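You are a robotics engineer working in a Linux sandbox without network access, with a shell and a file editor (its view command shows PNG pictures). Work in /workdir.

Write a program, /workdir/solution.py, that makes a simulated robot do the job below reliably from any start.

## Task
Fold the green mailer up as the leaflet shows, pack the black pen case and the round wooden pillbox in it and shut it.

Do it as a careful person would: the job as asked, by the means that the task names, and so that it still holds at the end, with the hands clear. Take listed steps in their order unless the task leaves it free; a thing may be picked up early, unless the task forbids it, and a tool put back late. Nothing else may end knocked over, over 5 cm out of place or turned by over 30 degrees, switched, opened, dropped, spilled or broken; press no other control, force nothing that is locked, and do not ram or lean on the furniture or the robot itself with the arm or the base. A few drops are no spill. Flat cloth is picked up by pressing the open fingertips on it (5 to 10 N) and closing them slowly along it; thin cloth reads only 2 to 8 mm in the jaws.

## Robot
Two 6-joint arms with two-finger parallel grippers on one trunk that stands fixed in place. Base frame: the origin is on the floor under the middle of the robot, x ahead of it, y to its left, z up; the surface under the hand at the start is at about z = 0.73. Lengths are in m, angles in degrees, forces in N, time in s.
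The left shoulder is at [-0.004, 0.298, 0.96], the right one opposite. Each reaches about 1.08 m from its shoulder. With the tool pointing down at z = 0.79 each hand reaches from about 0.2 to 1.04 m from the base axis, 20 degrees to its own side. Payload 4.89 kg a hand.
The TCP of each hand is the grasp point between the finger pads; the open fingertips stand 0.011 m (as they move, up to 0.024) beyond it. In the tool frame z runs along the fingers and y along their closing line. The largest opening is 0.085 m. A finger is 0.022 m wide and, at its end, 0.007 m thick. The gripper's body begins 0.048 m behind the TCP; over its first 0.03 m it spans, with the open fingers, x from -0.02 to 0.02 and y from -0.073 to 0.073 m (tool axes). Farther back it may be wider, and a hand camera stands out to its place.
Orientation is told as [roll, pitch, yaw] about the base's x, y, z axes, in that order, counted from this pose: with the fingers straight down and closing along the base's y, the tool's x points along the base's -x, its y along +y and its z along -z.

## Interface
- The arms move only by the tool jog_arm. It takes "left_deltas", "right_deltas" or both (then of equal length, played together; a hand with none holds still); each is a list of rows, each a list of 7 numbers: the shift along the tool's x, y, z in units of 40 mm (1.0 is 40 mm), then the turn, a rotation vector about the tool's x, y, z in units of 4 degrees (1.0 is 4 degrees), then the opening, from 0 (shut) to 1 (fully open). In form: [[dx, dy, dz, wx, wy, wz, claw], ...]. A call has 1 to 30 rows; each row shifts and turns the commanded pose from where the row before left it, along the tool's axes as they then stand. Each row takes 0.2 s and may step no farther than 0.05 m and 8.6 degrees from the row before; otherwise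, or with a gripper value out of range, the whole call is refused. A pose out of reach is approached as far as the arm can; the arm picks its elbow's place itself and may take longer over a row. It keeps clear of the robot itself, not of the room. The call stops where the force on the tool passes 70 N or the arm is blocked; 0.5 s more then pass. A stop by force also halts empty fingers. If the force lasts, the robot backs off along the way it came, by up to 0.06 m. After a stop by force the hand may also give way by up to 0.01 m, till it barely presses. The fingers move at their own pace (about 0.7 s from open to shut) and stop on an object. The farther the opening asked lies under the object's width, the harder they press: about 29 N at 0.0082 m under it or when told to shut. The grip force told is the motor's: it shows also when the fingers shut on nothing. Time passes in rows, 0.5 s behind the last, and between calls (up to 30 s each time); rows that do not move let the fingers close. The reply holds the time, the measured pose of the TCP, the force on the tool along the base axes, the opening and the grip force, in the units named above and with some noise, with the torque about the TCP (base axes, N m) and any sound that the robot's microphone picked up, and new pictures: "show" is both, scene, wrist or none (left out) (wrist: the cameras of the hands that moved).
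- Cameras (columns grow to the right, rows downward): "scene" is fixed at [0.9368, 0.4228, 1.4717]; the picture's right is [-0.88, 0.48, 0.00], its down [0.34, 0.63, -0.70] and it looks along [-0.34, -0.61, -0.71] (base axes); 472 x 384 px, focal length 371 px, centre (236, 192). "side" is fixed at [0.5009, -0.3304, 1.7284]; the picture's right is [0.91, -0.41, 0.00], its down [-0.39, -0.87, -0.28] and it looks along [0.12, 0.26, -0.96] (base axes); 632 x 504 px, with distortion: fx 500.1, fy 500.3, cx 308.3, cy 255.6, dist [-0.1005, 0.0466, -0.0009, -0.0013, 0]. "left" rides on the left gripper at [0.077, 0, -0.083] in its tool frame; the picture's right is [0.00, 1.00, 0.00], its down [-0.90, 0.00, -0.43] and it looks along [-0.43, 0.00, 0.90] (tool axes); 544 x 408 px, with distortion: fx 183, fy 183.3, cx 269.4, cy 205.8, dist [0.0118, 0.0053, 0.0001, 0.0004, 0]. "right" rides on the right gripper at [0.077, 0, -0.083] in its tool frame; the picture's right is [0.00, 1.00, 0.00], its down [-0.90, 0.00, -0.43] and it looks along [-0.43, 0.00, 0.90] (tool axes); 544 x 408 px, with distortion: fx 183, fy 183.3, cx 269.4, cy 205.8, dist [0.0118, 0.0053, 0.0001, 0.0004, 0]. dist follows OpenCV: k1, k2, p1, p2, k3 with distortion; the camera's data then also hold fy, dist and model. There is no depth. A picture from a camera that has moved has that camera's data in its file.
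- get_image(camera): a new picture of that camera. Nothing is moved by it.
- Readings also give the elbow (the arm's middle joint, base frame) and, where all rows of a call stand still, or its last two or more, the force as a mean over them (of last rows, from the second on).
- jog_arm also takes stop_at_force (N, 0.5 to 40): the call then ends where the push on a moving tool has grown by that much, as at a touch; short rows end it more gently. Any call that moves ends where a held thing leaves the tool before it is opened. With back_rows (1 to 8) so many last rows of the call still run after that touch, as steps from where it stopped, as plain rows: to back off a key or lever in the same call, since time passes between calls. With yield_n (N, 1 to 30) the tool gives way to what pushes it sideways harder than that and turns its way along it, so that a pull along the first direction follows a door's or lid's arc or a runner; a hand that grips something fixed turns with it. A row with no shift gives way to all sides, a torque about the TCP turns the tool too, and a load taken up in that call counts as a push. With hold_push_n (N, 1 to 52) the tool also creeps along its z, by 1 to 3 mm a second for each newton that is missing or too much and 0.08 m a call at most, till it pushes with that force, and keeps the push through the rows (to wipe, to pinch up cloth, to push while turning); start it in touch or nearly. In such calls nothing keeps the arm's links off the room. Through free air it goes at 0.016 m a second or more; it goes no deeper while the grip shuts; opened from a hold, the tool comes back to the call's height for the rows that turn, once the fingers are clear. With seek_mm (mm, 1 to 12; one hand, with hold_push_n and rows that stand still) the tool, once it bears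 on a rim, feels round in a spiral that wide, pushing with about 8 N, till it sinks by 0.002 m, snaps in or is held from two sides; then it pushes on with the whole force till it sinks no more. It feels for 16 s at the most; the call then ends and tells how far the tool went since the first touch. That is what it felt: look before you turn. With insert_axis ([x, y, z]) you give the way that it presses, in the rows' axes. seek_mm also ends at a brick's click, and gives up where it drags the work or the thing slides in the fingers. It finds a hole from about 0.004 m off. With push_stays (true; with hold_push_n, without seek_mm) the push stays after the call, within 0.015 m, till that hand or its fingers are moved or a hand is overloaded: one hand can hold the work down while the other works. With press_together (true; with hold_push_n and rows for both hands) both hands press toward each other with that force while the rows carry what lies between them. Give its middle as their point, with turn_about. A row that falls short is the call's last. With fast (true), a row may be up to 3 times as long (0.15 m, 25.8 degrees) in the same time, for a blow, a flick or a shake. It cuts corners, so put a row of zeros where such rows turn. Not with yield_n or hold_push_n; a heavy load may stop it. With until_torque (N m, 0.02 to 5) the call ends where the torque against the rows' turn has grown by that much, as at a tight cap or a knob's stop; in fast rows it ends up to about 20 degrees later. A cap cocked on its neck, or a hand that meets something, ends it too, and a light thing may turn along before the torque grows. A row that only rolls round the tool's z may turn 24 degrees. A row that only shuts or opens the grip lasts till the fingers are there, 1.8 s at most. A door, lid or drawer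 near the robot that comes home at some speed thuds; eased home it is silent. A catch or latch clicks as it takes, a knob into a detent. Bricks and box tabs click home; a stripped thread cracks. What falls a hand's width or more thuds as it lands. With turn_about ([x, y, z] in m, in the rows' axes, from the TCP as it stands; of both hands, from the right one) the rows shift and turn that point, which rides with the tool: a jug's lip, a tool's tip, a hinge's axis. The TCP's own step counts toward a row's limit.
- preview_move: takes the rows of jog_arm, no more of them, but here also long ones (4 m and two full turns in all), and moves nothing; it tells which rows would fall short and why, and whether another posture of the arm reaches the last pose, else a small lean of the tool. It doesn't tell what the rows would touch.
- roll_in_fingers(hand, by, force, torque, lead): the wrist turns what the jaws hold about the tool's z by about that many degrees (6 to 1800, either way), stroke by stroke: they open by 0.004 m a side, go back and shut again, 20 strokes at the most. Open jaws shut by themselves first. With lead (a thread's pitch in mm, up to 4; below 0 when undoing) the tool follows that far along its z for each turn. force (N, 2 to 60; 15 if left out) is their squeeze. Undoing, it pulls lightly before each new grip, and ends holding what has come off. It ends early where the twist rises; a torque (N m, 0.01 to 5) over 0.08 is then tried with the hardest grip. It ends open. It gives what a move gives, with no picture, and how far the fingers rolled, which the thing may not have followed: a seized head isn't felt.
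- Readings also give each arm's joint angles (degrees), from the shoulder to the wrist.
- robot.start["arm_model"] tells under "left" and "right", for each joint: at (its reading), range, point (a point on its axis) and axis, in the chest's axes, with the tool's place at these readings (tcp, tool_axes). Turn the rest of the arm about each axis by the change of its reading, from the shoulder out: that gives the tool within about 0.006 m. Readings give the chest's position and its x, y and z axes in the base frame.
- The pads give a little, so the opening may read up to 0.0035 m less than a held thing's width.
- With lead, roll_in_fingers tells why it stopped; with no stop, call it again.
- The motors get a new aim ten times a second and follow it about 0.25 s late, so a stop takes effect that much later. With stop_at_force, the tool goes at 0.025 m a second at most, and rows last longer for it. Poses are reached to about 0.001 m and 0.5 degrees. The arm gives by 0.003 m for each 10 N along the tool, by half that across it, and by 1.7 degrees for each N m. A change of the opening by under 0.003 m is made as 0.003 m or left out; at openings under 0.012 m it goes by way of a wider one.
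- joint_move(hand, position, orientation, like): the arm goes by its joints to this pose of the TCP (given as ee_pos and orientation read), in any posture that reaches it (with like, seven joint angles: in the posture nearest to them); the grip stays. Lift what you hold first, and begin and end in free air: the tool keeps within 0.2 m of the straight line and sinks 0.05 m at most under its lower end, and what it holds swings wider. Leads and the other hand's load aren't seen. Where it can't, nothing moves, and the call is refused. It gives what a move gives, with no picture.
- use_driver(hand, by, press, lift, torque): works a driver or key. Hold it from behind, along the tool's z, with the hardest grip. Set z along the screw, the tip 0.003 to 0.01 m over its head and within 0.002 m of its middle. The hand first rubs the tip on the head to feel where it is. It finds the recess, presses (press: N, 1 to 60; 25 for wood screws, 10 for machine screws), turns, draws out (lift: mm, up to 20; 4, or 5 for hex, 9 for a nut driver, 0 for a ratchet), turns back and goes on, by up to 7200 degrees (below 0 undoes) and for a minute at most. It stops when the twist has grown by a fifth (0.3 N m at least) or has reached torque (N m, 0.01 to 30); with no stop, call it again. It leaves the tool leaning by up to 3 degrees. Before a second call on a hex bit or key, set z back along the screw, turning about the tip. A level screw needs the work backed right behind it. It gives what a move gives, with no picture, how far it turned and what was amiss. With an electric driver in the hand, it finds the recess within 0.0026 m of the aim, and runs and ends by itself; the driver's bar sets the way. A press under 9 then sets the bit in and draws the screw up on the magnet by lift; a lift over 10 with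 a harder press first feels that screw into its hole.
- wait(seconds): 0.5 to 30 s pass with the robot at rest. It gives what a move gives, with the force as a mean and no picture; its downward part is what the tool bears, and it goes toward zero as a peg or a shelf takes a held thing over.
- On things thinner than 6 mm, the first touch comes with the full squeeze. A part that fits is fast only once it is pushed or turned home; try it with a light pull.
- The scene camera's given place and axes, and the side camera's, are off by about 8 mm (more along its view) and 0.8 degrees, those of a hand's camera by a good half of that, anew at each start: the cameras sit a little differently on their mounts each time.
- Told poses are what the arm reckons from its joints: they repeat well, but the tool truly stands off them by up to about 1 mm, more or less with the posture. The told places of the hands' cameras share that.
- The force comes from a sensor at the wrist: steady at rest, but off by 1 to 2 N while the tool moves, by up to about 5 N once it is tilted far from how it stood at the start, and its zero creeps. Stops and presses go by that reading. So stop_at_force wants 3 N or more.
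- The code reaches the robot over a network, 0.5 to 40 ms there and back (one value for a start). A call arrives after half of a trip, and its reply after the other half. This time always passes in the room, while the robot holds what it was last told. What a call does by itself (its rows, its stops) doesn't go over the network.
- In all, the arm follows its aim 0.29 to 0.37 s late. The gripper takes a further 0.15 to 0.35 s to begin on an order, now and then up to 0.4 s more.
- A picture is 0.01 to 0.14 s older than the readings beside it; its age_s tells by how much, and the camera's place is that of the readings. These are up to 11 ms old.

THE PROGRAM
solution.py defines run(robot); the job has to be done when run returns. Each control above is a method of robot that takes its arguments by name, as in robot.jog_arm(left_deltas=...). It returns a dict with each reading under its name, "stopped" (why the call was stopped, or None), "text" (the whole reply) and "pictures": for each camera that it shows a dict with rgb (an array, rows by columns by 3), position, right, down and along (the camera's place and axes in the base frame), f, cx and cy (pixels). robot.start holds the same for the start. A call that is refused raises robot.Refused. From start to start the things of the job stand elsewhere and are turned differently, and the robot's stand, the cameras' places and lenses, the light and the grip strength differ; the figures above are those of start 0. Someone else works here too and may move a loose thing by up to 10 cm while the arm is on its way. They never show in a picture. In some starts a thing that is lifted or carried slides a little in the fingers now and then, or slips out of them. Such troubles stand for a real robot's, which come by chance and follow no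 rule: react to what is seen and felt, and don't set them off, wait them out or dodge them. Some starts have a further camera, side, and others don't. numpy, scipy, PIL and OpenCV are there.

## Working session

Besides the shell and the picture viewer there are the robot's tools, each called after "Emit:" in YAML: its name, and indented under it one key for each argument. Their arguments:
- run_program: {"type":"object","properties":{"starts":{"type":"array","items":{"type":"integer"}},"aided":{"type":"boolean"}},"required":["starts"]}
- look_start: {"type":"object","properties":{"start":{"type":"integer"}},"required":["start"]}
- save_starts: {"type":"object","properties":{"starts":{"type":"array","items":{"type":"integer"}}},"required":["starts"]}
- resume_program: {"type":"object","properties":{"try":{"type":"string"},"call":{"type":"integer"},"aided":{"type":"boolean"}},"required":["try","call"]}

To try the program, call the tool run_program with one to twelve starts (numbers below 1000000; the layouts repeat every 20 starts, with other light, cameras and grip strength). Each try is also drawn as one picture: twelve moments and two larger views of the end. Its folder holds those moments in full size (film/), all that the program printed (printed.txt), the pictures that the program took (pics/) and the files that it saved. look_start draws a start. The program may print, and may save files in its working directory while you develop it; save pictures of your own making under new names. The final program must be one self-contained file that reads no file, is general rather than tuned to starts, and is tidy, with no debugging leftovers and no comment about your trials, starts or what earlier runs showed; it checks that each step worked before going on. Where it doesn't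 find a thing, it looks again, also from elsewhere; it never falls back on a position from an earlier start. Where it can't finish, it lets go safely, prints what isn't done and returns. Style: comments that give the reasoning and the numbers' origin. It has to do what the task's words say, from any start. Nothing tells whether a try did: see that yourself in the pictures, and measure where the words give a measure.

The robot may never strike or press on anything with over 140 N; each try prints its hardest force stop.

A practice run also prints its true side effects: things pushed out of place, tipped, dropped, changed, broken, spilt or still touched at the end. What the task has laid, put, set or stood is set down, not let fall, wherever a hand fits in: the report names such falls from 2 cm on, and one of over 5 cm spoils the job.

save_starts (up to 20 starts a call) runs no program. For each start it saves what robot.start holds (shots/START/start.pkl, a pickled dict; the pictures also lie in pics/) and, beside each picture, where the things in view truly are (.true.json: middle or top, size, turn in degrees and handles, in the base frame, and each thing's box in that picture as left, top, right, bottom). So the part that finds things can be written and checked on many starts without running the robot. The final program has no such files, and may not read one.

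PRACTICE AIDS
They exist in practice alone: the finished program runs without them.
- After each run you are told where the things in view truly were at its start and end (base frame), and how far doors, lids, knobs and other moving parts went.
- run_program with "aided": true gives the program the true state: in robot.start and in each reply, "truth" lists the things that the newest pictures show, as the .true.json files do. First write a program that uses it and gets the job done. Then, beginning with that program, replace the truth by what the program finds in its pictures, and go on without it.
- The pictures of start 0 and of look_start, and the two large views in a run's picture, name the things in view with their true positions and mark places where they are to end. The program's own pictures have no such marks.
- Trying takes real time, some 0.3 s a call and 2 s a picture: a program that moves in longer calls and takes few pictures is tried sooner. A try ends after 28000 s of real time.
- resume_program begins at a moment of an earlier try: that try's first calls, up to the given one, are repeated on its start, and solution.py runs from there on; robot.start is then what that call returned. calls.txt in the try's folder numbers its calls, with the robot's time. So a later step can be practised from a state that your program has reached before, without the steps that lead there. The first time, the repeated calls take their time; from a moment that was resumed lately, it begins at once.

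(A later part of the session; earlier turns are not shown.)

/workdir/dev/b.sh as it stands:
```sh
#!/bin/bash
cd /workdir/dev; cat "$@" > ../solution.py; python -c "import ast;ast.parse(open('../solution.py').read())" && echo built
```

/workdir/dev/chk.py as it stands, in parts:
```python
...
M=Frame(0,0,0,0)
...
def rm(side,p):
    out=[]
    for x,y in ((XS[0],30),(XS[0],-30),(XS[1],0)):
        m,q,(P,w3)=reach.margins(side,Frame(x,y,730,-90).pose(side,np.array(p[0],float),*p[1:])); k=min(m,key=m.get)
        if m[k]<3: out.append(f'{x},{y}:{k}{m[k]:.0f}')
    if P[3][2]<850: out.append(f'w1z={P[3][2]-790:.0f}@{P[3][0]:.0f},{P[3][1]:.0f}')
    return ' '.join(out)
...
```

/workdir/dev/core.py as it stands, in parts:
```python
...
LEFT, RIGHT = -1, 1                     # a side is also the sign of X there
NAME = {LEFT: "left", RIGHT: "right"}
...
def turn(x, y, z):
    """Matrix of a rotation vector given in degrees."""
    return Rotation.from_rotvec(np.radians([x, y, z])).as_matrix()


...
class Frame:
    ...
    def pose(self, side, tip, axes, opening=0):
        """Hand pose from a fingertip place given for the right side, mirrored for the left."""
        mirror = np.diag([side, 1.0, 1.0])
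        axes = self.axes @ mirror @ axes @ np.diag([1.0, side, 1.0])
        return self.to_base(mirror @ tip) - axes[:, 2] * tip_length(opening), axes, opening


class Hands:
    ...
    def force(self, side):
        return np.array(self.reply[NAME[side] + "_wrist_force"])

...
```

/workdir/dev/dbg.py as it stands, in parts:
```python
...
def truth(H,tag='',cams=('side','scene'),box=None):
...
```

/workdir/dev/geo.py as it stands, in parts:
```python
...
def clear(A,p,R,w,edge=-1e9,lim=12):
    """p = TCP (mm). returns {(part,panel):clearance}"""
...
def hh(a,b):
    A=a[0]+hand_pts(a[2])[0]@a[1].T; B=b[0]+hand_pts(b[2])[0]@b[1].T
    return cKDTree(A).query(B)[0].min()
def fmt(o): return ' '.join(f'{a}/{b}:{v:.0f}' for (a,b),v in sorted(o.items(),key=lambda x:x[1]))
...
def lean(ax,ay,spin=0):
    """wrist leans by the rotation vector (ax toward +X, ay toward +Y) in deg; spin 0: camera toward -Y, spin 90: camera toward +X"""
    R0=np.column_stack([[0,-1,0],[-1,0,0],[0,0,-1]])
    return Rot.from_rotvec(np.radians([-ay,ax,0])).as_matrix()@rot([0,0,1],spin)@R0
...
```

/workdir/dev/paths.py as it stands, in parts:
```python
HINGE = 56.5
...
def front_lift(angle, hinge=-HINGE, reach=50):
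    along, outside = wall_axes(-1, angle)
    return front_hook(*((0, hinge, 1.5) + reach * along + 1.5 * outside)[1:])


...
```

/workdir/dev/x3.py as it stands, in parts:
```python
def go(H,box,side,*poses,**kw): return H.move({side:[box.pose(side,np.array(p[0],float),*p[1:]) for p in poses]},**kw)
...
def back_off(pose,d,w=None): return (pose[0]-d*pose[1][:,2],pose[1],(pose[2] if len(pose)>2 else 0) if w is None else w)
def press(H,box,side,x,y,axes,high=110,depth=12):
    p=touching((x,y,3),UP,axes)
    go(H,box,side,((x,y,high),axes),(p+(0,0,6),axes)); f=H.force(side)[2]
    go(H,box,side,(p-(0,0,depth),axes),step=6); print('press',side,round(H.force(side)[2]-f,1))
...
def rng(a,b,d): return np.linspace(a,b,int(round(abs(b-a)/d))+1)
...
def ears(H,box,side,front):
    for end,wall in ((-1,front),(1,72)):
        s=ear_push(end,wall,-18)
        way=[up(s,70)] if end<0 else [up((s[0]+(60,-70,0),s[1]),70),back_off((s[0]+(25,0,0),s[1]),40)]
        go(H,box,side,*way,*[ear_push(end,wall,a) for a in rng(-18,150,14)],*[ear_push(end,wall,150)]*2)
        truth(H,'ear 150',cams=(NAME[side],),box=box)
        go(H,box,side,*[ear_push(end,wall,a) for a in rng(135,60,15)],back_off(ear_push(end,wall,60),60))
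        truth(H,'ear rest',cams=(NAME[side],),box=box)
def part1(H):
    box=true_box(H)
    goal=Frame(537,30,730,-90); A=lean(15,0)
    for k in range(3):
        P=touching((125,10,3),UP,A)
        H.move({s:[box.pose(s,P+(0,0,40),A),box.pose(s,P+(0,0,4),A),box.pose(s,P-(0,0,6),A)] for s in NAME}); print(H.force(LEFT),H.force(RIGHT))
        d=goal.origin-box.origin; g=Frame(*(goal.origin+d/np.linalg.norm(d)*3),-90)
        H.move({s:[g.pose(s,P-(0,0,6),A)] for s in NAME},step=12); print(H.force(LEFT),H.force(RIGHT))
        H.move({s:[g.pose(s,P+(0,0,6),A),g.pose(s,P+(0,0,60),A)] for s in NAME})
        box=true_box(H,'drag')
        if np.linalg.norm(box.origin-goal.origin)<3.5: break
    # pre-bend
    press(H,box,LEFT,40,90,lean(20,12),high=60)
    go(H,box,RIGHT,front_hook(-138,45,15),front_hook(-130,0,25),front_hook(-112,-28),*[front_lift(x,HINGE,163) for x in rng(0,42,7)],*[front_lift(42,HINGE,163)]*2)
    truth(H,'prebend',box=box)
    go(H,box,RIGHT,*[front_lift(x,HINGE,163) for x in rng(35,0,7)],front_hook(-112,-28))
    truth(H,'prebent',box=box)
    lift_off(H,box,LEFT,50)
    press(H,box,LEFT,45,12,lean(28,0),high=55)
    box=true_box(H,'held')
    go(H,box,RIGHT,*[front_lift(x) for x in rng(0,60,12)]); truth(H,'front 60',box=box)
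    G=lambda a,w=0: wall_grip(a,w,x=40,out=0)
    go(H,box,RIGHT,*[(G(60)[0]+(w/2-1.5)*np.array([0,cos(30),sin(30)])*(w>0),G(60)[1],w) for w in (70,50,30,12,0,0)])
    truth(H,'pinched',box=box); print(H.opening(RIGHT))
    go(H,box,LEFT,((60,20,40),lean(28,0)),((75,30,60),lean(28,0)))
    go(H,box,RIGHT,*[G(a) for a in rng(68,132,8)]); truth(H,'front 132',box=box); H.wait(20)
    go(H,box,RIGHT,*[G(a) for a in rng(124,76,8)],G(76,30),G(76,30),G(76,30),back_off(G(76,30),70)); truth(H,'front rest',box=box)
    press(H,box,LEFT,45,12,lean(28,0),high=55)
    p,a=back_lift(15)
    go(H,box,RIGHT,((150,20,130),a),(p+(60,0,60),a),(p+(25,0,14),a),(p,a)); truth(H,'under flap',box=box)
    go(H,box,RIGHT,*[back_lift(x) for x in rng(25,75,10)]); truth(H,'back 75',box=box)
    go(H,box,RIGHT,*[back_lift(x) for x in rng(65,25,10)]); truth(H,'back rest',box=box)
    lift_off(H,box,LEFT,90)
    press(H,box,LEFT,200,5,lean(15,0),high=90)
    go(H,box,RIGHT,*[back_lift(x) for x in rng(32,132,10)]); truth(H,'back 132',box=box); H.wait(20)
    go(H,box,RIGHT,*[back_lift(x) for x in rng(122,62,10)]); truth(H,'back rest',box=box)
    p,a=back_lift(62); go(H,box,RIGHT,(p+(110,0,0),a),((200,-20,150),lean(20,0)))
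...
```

Emit:
run_program:
  starts: [17]
  aided: true

```text
start 17: the program ran to its end; ended at 151 s after 93 calls; force stops 0; side effects: none; picture: runs/018_start17/film.png
truly, at the start (base frame, m): green mailer middle [0.522, -0.023, 0.731], turned -88.0 degrees; black pen case middle [0.785, -0.282, 0.739], turned 151.0 degrees; green mailer inside top [0.526, -0.023, 0.733], turned -88.0 degrees; round wooden pillbox middle [0.658, -0.239, 0.74], turned 148.0 degrees; green mailer left outer wall middle [0.519, 0.103, 0.731], turned to -0.0 degrees (shut 90.0, open 0.0); green mailer left back ear middle [0.606, 0.095, 0.731], turned to 0.0 degrees (shut 90.0, open 0.0); green mailer left wall top middle [0.518, 0.139, 0.731], turned to 0.0 degrees (shut 90.0, open 0.0); green mailer back wall middle [0.611, -0.02, 0.731], turned to -0.0 degrees (shut 90.0, open 0.0); green mailer left inner wall middle [0.517, 0.174, 0.731], turned to 0.0 degrees (shut 90.0, open 0.0); green mailer left front ear middle [0.431, 0.09, 0.731], turned to -0.0 degrees (shut 90.0, open 0.0); green mailer left lid wing middle [0.696, 0.088, 0.731], turned to 0.0 degrees (shut 90.0, open 0.0); green mailer front wall middle [0.433, -0.025, 0.731], turned to -0.0 degrees (shut 90.0, open 0.0); green mailer lid middle [0.698, -0.018, 0.731], turned to -0.0 degrees (shut 90.0, open 0.0); green mailer right back ear middle [0.613, -0.135, 0.731], turned to 0.0 degrees (shut 90.0, open 0.0); green mailer right outer wall middle [0.525, -0.149, 0.731], turned to -0.0 degrees (shut 90.0, open 0.0); green mailer right inner wall middle [0.527, -0.22, 0.731], turned to 0.0 degrees (shut 90.0, open 0.0)
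truly, at the end (base frame, m): green mailer middle [0.626, 0.02, 0.745], turned -86.0 degrees; black pen case middle [0.785, -0.282, 0.739], turned 151.0 degrees; green mailer inside top [0.63, 0.02, 0.746], turned -86.0 degrees; round wooden pillbox middle [0.661, -0.242, 0.74], turned 145.0 degrees; green mailer front wall middle [0.572, 0.016, 0.79], turned to 77.7 degrees (shut 90.0, open 0.0); green mailer left inner wall middle [0.613, 0.217, 0.745], turned to 0.1 degrees (shut 90.0, open 0.0); green mailer left wall top middle [0.615, 0.182, 0.745], turned to -0.1 degrees (shut 90.0, open 0.0); green mailer left front ear middle [0.564, 0.131, 0.789], turned to 0.0 degrees (shut 90.0, open 0.0); green mailer right front ear middle [0.581, -0.098, 0.789], turned to 1.5 degrees (shut 90.0, open 0.0); green mailer left outer wall middle [0.618, 0.146, 0.745], turned to 0.0 degrees (shut 90.0, open 0.0); green mailer right outer wall middle [0.635, -0.106, 0.745], turned to 0.0 degrees (shut 90.0, open 0.0); green mailer left back ear middle [0.704, 0.141, 0.732], turned to 0.0 degrees (shut 90.0, open 0.0); green mailer right wall top middle [0.637, -0.141, 0.745], turned to 0.1 degrees (shut 90.0, open 0.0); green mailer right inner wall middle [0.64, -0.177, 0.745], turned to -0.0 degrees (shut 90.0, open 0.0); knurled brass nut middle [0.59, 0.395, 0.745], turned -90.0 degrees; green mailer back wall middle [0.714, 0.026, 0.732], turned to 13.3 degrees (shut 90.0, open 0.0)
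truly, parts that move: green mailer left outer wall turns from 90 (shut) to 0 (open) degrees: -0 at the start, -0.1 to 1.2 on the way, 0 at the end; green mailer left back ear turns from 90 (shut) to 0 (open) degrees: 0 at the start, 0 to 0.1 on the way, 0 at the end; green mailer left wall top turns from 90 (shut) to 0 (open) degrees: 0 at the start, -0.7 to 0.2 on the way, -0.1 at the end; green mailer back wall turns from 90 (shut) to 0 (open) degrees: -0 at the start, -0 to 40.2 on the way, 13.3 at the end; green mailer left inner wall turns from 90 (shut) to 0 (open) degrees: 0 at the start, -0.4 to 0.1 on the way, 0.1 at the end; green mailer left front ear turns from 90 (shut) to 0 (open) degrees: -0 at the start, -0 to -0 on the way, 0 at the end; green mailer left lid wing turns from 90 (shut) to 0 (open) degrees: 0 at the start, 0 to 0.1 on the way, 0.1 at the end; green mailer front wall turns from 90 (shut) to 0 (open) degrees: -0 at the start, -0 to 131.9 on the way, 77.7 at the end
-0.8  0.5 -0.5] FR [-0.3  0.4  0. ]
press -1 21.4
[prebend] t=18 ([0.553, 0.031, 0.769], -90.0, 41) B=40 F=5 FL [-1.6 -3.7 19.4] FR [-0.7 -1.9 -1.2]
[prebent] t=20 ([0.54, 0.031, 0.74], -90.0, 8) B=8 F=1 outL=1 FL [-1.5 -3.7 18.9] FR [-0.8 -0.3  0.9]
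press -1 20.2
[held] t=24 ([0.539, 0.031, 0.731], -90.0, 0) B=10 F=1 FL [-5.6  0.7 19.8] FR [-0.5  0.7  0.3]
[front 60] t=26 ([0.54, 0.031, 0.731], -90.0, 0) B=10 F=58 FL [ 0.2 -4.6 19.7] FR [ 0.3 -2.9 -3.5]
[pinched] t=28 ([0.542, 0.031, 0.731], -89.0, 0) B=10 F=58 FL [-2.1 -1.8 19.9] FR [0.  4.8 0.7]
3.2
[front 132] t=32 ([0.537, 0.029, 0.731], -90.0, 0) B=12 F=132 FL [-1.  -1.2 -0.9] FR [-0.2  0.7  3.4]
[front rest] t=56 ([0.536, 0.03, 0.743], -91.0, 11) B=12 F=74 FL [-0.5 -0.5 -0.6] FR [-0.6  0.  -0.6]
press -1 21.0
[under flap] t=64 ([0.54, 0.03, 0.731], -86.0, 0) B=10 F=74 lid=-1 FL [-3.9 -2.4 19.9] FR [3.9 0.8 0.3]
[back 75] t=66 ([0.541, 0.03, 0.731], -85.0, 0) B=14 F=74 FL [-4.9 -1.8 20. ] FR [-0. -1. -1.]
[back rest] t=68 ([0.541, 0.03, 0.731], -85.0, 0) B=14 F=74 FL [-4.3 -2.6 20. ] FR [-0.4 -1.6  0.1]
press -1 25.2
[back 132] t=76 ([0.541, 0.029, 0.732], -85.0, 0) F=74 FL [-0.8 -6.2 24.9] FR [-0.2 -1.3 -0.4]
[back rest] t=99 ([0.541, 0.029, 0.732], -85.0, 0)  FL [-0.3 -5.8 23.9] FR [-0.6 -1.6 -0.6]
[walls] t=102 ([0.543, 0.03, 0.746], -85.0, 14)  FL [-0.4  0.3 -1.3] FR [-0.3  0.5 -0.1]
grip 0.0 24.4 [-0.9 -0.2 -0.4]
[moved] t=110 ([0.595, 0.011, 0.743], -94.0, 12) B=13 F=69 FL [-0.6 -0.3 -0.6] FR [-0.6 -0.  -0.1]
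[ear 150] t=114 ([0.626, 0.02, 0.745], -86.0, 14) B=13 F=78 feR=2 FL [-0.2 -0.3 -1. ] FR [-0.  -0.4  0.1]
[ear rest] t=116 ([0.626, 0.02, 0.745], -86.0, 14) B=13 F=78 feR=2 FL [-0.4 -0.2 -0.9] FR [-0.7 -0.6 -0.5]
[ear 150] t=123 ([0.626, 0.02, 0.745], -86.0, 14) B=13 F=78 feR=2 FL [-0.2  0.3 -0.7] FR [-0.6 -1.1 -0.5]
[ear rest] t=125 ([0.626, 0.02, 0.745], -86.0, 14) B=13 F=78 feR=2 FL [-0.2 -0.1 -0.8] FR [-1.2 -0.7 -0.9]
grip 0.0 24.2 [-0.5 -0.3  0.3]
[ear 150] t=141 ([0.626, 0.02, 0.745], -86.0, 14) B=13 F=78 feR=2 FL [-0.8 -0.3 -0.5] FR [-0.2 -0.8 -0.3]
[ear rest] t=143 ([0.626, 0.02, 0.745], -86.0, 14) B=13 F=78 feR=2 FL [-0.9 -0.2 -0.5] FR [-0.2 -0.7 -0.1]
[ear 150] t=149 ([0.626, 0.02, 0.745], -86.0, 14) B=13 F=78 feR=2 FL [-1.7 -1.1 -0.2] FR [-0.9 -0.8 -0.5]
[ear rest] t=151 ([0.626, 0.02, 0.745], -86.0, 14) F=78 feR=2 FL [-1.1 -0.6 -1. ] FR [-0.9 -0.6 -0.4]
[ears] t=151 ([0.626, 0.02, 0.745], -86.0, 14) B=13 F=78 feR=2 FL [-1.1 -0.6 -1. ] FR [-0.9 -0.6 -0.4]
[573.  30. 730.] -85.0
```

```bash
cd /workdir/dev; head -12 ../runs/018_start17/printed.txt; cat > s3.py <<'E'
exec(open('chk.py').read())
import geo
# pre-bend: base rotated about back crease -> express hands in the base panel's frame
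for a in (40,60):
  for L in (((40,95,6),lean(20,20)),((40,95,6),lean(25,10,90)),((30,95,6),lean(15,25,60))):
    Rm=turn(a,0,0); piv=np.array([0,56.5,1.5])
    def tr(h): return (Rm@(h[0]-piv)+piv,Rm@h[1],h[2])
    l=M.pose(-1,np.array(L[0],float),L[1]); r=M.pose(1,*front_lift(a,HINGE,163))
    print(a,fmt(clear({'back':a},*tr(l),edge=1e9,lim=25)),'| R',fmt(clear({'back':a},*tr(r),edge=1e9)),hh(l,r),rm(1,front_lift(a,HINGE,163)))
E
python s3.py
```

```text
[] t=0 ([0.522, -0.023, 0.731], -88.0, 0)  FL [0. 0. 0.] FR [0. 0. 0.]
[-2.   0.7 10.1] [-3.8  0.6  9.4]
[-3.3 -2.3  9.7] [-2.  -4.7 10.8]
[drag] t=6 ([0.537, 0.026, 0.732], -90.0, 0)  FL [ 0.3  0.3 -0.6] FR [-0.5  0.2 -0.1]
[-3.3  1.3 10.3] [-2.5  0.  10.4]
[-1.  -3.2  9.5] [-1.4 -4.5 10.3]
[drag] t=9 ([0.538, 0.032, 0.732], -90.0, 0)  FL [-0.8  0.5 -0.5] FR [-0.3  0.4  0. ]
press -1 21.4
[prebend] t=18 ([0.553, 0.031, 0.769], -90.0, 41) B=40 F=5 FL [-1.6 -3.7 19.4] FR [-0.7 -1.9 -1.2]
[prebent] t=20 ([0.54, 0.031, 0.74], -90.0, 8) B=8 F=1 outL=1 FL [-1.5 -3.7 18.9] FR [-0.8 -0.3  0.9]
press -1 20.2
[held] t=24 ([0.539, 0.031, 0.731], -90.0, 0) B=10 F=1 FL [-5.6  0.7 19.8] FR [-0.5  0.7  0.3]
40 tip1/back:-1 tip-1/back:-1 tip1/lid:13 tip-1/lid:14 | R tip1/front:-1 95.62426938191307 
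40 tip1/back:-1 tip-1/back:-1 tip1/lid:13 tip-1/lid:25 | R tip1/front:-1 108.11395468417173 
40 tip1/back:-0 tip-1/back:3 tip1/lid:9 tip-1/lid:19 | R tip1/front:-1 98.74676780338784 
60 tip1/back:-1 tip-1/back:-1 tip1/lid:13 tip-1/lid:14 | R tip1/front:-0 101.86677976972611 
60 tip1/back:-1 tip-1/back:-1 tip1/lid:13 tip-1/lid:25 | R tip1/front:-0 93.38766655251533 
60 tip1/back:-0 tip-1/back:3 tip1/lid:9 tip-1/lid:19 | R tip1/front:-0 91.3979052062512 
```

```bash
cd /workdir/dev; python - <<'E'
s=open('x3.py').read()
s=s.replace("press(H,box,LEFT,40,90,lean(20,12),high=60)","press(H,box,LEFT,40,92,lean(20,16),high=60)")
s=s.replace("*[front_lift(x,HINGE,163) for x in rng(0,42,7)],*[front_lift(42,HINGE,163)]*2)","*[front_lift(x,HINGE,163) for x in rng(0,63,9)],*[front_lift(63,HINGE,163)]*3)")
s=s.replace("rng(35,0,7)","rng(54,0,9)")
s=s.replace("""    go(H,box,RIGHT,*[G(a) for a in rng(124,76,8)],G(76,30),G(76,30),G(76,30),back_off(G(76,30),70)); truth(H,'front rest',box=box)
    press(H,box,LEFT,45,12,lean(28,0),high=55)
""","""    go(H,box,RIGHT,*[G(a) for a in rng(124,76,8)])
    press(H,box,LEFT,45,12,lean(28,0),high=55)
    go(H,box,RIGHT,G(76,30),G(76,30),G(76,30),back_off(G(76,30),70)); truth(H,'front rest',box=box)
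""")
s=s.replace("print(H.force(LEFT),H.force(RIGHT))","pass")
s=s.replace("truth(H,'ear 150',cams=(NAME[side],),box=box)","pass")
open('x3.py','w').write(s)
E
./b.sh core.py paths.py dbg.py x3.py
```

```text
built
```

Emit:
run_program:
  starts: [17]
  aided: true

```text
start 17: the program ran to its end; ended at 153 s after 90 calls; force stops 0; side effects: order box front is still touched; picture: runs/019_start17/film.png
truly, at the start (base frame, m): green mailer middle [0.522, -0.023, 0.731], turned -88.0 degrees; black pen case middle [0.785, -0.282, 0.739], turned 151.0 degrees; green mailer inside top [0.526, -0.023, 0.733], turned -88.0 degrees; round wooden pillbox middle [0.658, -0.239, 0.74], turned 148.0 degrees; green mailer left outer wall middle [0.519, 0.103, 0.731], turned to -0.0 degrees (shut 90.0, open 0.0); green mailer left back ear middle [0.606, 0.095, 0.731], turned to 0.0 degrees (shut 90.0, open 0.0); green mailer left wall top middle [0.518, 0.139, 0.731], turned to 0.0 degrees (shut 90.0, open 0.0); green mailer back wall middle [0.611, -0.02, 0.731], turned to -0.0 degrees (shut 90.0, open 0.0); green mailer left inner wall middle [0.517, 0.174, 0.731], turned to 0.0 degrees (shut 90.0, open 0.0); green mailer left front ear middle [0.431, 0.09, 0.731], turned to -0.0 degrees (shut 90.0, open 0.0); green mailer left lid wing middle [0.696, 0.088, 0.731], turned to 0.0 degrees (shut 90.0, open 0.0); green mailer front wall middle [0.433, -0.025, 0.731], turned to -0.0 degrees (shut 90.0, open 0.0); green mailer lid middle [0.698, -0.018, 0.731], turned to -0.0 degrees (shut 90.0, open 0.0); green mailer right back ear middle [0.613, -0.135, 0.731], turned to 0.0 degrees (shut 90.0, open 0.0); green mailer right outer wall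 middle [0.525, -0.149, 0.731], turned to -0.0 degrees (shut 90.0, open 0.0); green mailer right inner wall middle [0.527, -0.22, 0.731], turned to 0.0 degrees (shut 90.0, open 0.0)
truly, at the end (base frame, m): green mailer middle [0.57, 0.029, 0.734], turned -89.0 degrees; black pen case middle [0.785, -0.282, 0.739], turned 151.0 degrees; green mailer inside top [0.574, 0.029, 0.735], turned -89.0 degrees; round wooden pillbox middle [0.658, -0.239, 0.74], turned 148.0 degrees; green mailer right front ear middle [0.536, -0.066, 0.769], turned to 79.4 degrees (shut 90.0, open 0.0); green mailer front wall middle [0.51, 0.028, 0.767], turned to 82.4 degrees (shut 90.0, open 0.0); green mailer left lid wing middle [0.641, 0.126, 0.852], turned to 55.0 degrees (shut 90.0, open 0.0); green mailer left back ear middle [0.611, 0.125, 0.769], turned to 76.5 degrees (shut 90.0, open 0.0); green mailer left wall top middle [0.568, 0.19, 0.733], turned to -0.1 degrees (shut 90.0, open 0.0); green mailer left inner wall middle [0.567, 0.226, 0.733], turned to 0.2 degrees (shut 90.0, open 0.0); green mailer right outer wall middle [0.572, -0.097, 0.734], turned to -1.0 degrees (shut 90.0, open 0.0); green mailer left outer wall middle [0.568, 0.155, 0.733], turned to 0.6 degrees (shut 90.0, open 0.0); green mailer right back ear middle [0.614, -0.066, 0.77], turned to 76.5 degrees (shut 90.0, open 0.0); green mailer left front ear middle [0.533, 0.125, 0.768], turned to 75.3 degrees (shut 90.0, open 0.0); green mailer right wall top middle [0.572, -0.133, 0.733], turned to 1.1 degrees (shut 90.0, open 0.0); green mailer back wall middle [0.636, 0.03, 0.763], turned to 74.1 degrees (shut 90.0, open 0.0)
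truly, parts that move: green mailer left outer wall turns from 90 (shut) to 0 (open) degrees: -0 at the start, -0 to 2.4 on the way, 0.6 at the end; green mailer left back ear turns from 90 (shut) to 0 (open) degrees: 0 at the start, -2.9 to 148.1 on the way, 76.5 at the end; green mailer left wall top turns from 90 (shut) to 0 (open) degrees: 0 at the start, -0.2 to 4.5 on the way, -0.1 at the end; green mailer back wall turns from 90 (shut) to 0 (open) degrees: -0 at the start, -0 to 82.5 on the way, 74.1 at the end; green mailer left inner wall turns from 90 (shut) to 0 (open) degrees: 0 at the start, 0 to 1.6 on the way, 0.2 at the end; green mailer left front ear turns from 90 (shut) to 0 (open) degrees: -0 at the start, -0 to 146.3 on the way, 75.3 at the end; green mailer left lid wing turns from 90 (shut) to 0 (open) degrees: 0 at the start, 0 to 109.2 on the way, 55 at the end; green mailer front wall turns from 90 (shut) to 0 (open) degrees: -0 at the start, -0.4 to 131.9 on the way, 82.4 at the end
L [0. 0. 0.] FR [0. 0. 0.]
[drag] t=6 ([0.537, 0.026, 0.732], -90.0, 0)  FL [ 0.4  0.7 -0.7] FR [-0.7  0.7  0. ]
[drag] t=9 ([0.538, 0.032, 0.732], -90.0, 0)  FL [-0.8  0.4 -0.5] FR [-0.5  0.4  0.1]
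press -1 21.9
[prebend] t=18 ([0.568, 0.031, 0.781], -90.0, 60) B=60 F=5 FL [-1.4 -4.4 20.1] FR [-0.5 -1.3 -1.4]
[prebent] t=21 ([0.541, 0.031, 0.739], -90.0, 8) B=8 outL=2 outR=2 FL [-1.2 -1.6 19.7] FR [-0.2 -0.2  1.1]
press -1 20.8
[held] t=24 ([0.54, 0.031, 0.731], -90.0, 0) B=17 FL [-5.4  1.7 20.4] FR [-0.8  0.6  0.4]
[front 60] t=26 ([0.541, 0.03, 0.731], -89.0, 0) B=17 F=58 FL [-0.9 -3.4 19.9] FR [-1.4 -3.  -2.7]
[pinched] t=28 ([0.543, 0.031, 0.731], -89.0, 0) B=17 F=58 FL [-2.8 -1.1 19.9] FR [-1.4  3.9  0.1]
3.2
[front 132] t=33 ([0.538, 0.029, 0.731], -90.0, 0) B=19 F=132 FL [-0.8 -0.3 -0.3] FR [0.5 1.1 4.4]
press -1 21.1
[front rest] t=62 ([0.54, 0.028, 0.731], -90.0, 0) B=19 F=76 FL [-1.6 -6.1 21.2] FR [-0.5 -0.1 -0.3]
[under flap] t=67 ([0.541, 0.029, 0.731], -89.0, 0) B=19 F=76 FL [-3.3 -5.6 23. ] FR [ 2.  -0.2  0.5]
[back 75] t=69 ([0.541, 0.029, 0.731], -89.0, 0) B=68 F=76 flap=2 lid=9 FL [-3.2 -4.4 20.6] FR [ 0.3 -0.  -1.3]
[back rest] t=71 ([0.541, 0.029, 0.731], -89.0, 0) B=27 F=76 flap=1 FL [-2.5 -4.3 20.3] FR [-0.5 -1.3  0. ]
press -1 24.6
[back 132] t=78 ([0.541, 0.03, 0.751], -89.0, 8) F=76 beL=-3 flap=1 inL=1 lid=8 outL=2 topL=4 wingR=1 FL [-0.7 -6.  24.5] FR [ 2.4 -0.3  1. ]
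[back rest] t=101 ([0.541, 0.029, 0.747], -89.0, 6) B=52 flap=1 inL=2 outL=2 topL=2 FL [-0.5 -5.7 24.1] FR [ 0.8 -1.6  0.4]
[walls] t=105 ([0.541, 0.029, 0.732], -89.0, 0)  FL [ 0.   0.5 -0.9] FR [-0.4  0.4  0.3]
grip 2.7 24.8 [-1.4 -0.5  0. ]
[moved] t=112 ([0.571, 0.029, 0.732], -89.0, 0) B=58 F=84 FL [-0.5 -0.5  0.5] FR [-1.1 -0.5 -0.2]
[ear rest] t=120 ([0.571, 0.029, 0.732], -89.0, 0) B=59 F=84 feR=80 FL [-0.8  0.   0.3] FR [-0.5 -1.4 -0.4]
[ear rest] t=128 ([0.571, 0.028, 0.734], -89.0, 2) B=74 F=84 beR=77 feR=80 inR=1 outL=2 outR=-1 topR=1 wingR=54 FL [-1.4 -1.   2.5] FR [-0.8 -0.9 -1. ]
grip 2.7 25.1 [-1.6  0.8  0.8]
[ear rest] t=145 ([0.57, 0.028, 0.734], -89.0, 1) B=73 F=84 beR=76 feL=75 feR=80 outL=2 outR=-1 topR=1 FL [-0.6  0.1 -1.3] FR [-0.5 -0.5  0.4]
[ear rest] t=153 ([0.57, 0.029, 0.734], -89.0, 2) B=74 F=82 beL=76 beR=76 feL=75 feR=79 topR=1 wingL=55 FL [-0.9 -1.1 -0.9] FR [-0.5 -0.5  0.2]
[ears] t=153 ([0.57, 0.029, 0.734], -89.0, 2) B=74 F=82 beL=76 beR=76 feL=75 feR=79 topR=1 wingL=55 FL [-0.9 -1.1 -0.9] FR [-0.5 -0.5  0.2]
[571.  29. 730.] -89.0
```

```bash
cd /workdir; ls dev runs; cat dev/core.py
```

```text
dev:
b.sh
blank_mean.png
cam.py
chk.py
core.py
dbg.py
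e1.py
e2.py
e3.py
e4.py
e5.py
e6.py
e7.py
geo.py
io_.py
lib0.py
lim.pkl
mont.py
paths.py
reach.py
s1.py
s2.py
s3.py
s4.py
x1.py
x2.py
x3.py

runs:
002_start0
003_start19
004_start19
005_start9
006_start9
007_start9
008_start17
009_start17
010_start17
011_start17
012_start13
013_start13
014_start13
015_start17
016_start3
017_start3
018_start17
019_start17
import math

import cv2
import numpy as np
from scipy.optimize import least_squares
from scipy.spatial.transform import Rotation

LEFT, RIGHT = -1, 1                     # a side is also the sign of X there
NAME = {LEFT: "left", RIGHT: "right"}
DOWN = np.diag([-1.0, 1.0, -1.0])       # tool axes at orientation [0, 0, 0]
UP = np.array([0.0, 0.0, 1.0])


class Failed(Exception):
    """A step did not work and cannot be mended."""


def sin(deg):
    return np.sin(np.radians(deg))


def cos(deg):
    return np.cos(np.radians(deg))


def turn(x, y, z):
    """Matrix of a rotation vector given in degrees."""
    return Rotation.from_rotvec(np.radians([x, y, z])).as_matrix()


def wrap(deg):
    return (deg + 180) % 360 - 180


def tip_length(opening):
    """TCP to fingertip: 11 mm open, 24 mm shut, on the arc of the 57.5 mm finger link."""
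    return math.sqrt(57.5 ** 2 - (opening / 2 - 5.7) ** 2) - 33


def lean(out, back, spin=0):
    """Tool axes of a right hand whose wrist leans toward +X (out) and +Y (back).

    At spin 0 the camera is toward -Y and the jaws close along X; at 90 it is toward +X.
    """
    upright = np.array([[0.0, -1, 0], [-1, 0, 0], [0, 0, -1]])
    return turn(-back, out, 0) @ turn(0, 0, spin) @ upright


def touching(point, normal, axes):
    """Place of the shut fingertip (22 x 14 mm, 22 x 24 mm at 9 mm up) that rests on a plane."""
    corners = np.array([(x, y * k, z) for x in (-11, 11) for k in (-1, 1)
                        for y, z in ((7, 0), (12, -9))]) @ axes.T
    return np.asarray(point, float) - np.min(corners @ normal) * np.asarray(normal)


class Frame:
    """An upright frame on the table, in mm and degrees."""

    def __init__(self, x, y, z, yaw):
        self.origin, self.yaw, self.axes = np.array([x, y, z], float), yaw, turn(0, 0, yaw)

    def to_base(self, points):
        return self.origin + np.asarray(points, float) @ self.axes.T

    def from_base(self, points):
        return (np.asarray(points, float) - self.origin) @ self.axes

    def pose(self, side, tip, axes, opening=0):
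        """Hand pose from a fingertip place given for the right side, mirrored for the left."""
        mirror = np.diag([side, 1.0, 1.0])
        axes = self.axes @ mirror @ axes @ np.diag([1.0, side, 1.0])
        return self.to_base(mirror @ tip) - axes[:, 2] * tip_length(opening), axes, opening


class Hands:
    """Plays poses (TCP in mm, tool axes, opening in mm) as rows of jog_arm."""

    def __init__(self, robot):
        self.robot, self.reply = robot, robot.start
        self.aim = {side: (*self.measured(side), self.opening(side)) for side in NAME}

    def measured(self, side):
        name = NAME[side]
        axes = Rotation.from_euler("xyz", self.reply[name + "_orientation"], degrees=True)
        return 1000 * np.array(self.reply[name + "_ee_pos"]), axes.as_matrix() @ DOWN

    def opening(self, side):
        return min(85.0, max(0.0, 1000 * self.reply[NAME[side] + "_opening"]))

    def force(self, side):
        return np.array(self.reply[NAME[side] + "_wrist_force"])

    def wait(self, seconds):
        self.reply = self.robot.wait(seconds=seconds)

    def move(self, paths, step=45, **options):
        """Runs {side: [pose, ...]} in rows of at most `step` mm and 8 degrees; False if stopped."""
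        rows, aims = {side: [] for side in paths}, {side: [self.aim[side]] for side in paths}
        for i in range(max(map(len, paths.values()))):
            legs, count = {}, 1
            for side, path in paths.items():
                start, goal = aims[side][-1], path[min(i, len(path) - 1)]
                spin = Rotation.from_matrix(start[1].T @ goal[1]).as_rotvec(degrees=True)
                legs[side] = start, goal[0] - start[0], spin, goal[2]
                count = max(count, math.ceil(np.linalg.norm(goal[0] - start[0]) / step),
                            math.ceil(np.linalg.norm(spin) / 8))
            for side, (start, shift, spin, opening) in legs.items():
                for _ in range(count):
                    place, axes, _ = aims[side][-1]
                    rows[side].append([*(axes.T @ shift / count / 40).tolist(),
                                       *(spin / count / 4).tolist(), float(opening) / 85])
                    aims[side].append((place + shift / count, axes @ turn(*spin / count), opening))
        total = len(next(iter(rows.values())))
        for first in range(0, total, 30):
            self.reply = self.robot.jog_arm(
                **{NAME[side] + "_deltas": rows[side][first:first + 30] for side in rows}, **options)
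            for side in rows:
                self.aim[side] = aims[side][min(total, first + 30)]
            if self.reply["stopped"] or "out of reach" in self.reply["text"]:
                # A stop makes both arms take their measured poses as the new aims.
                self.aim = {side: (*self.measured(side), self.aim[side][2]) for side in NAME}
                return False
        return True
```

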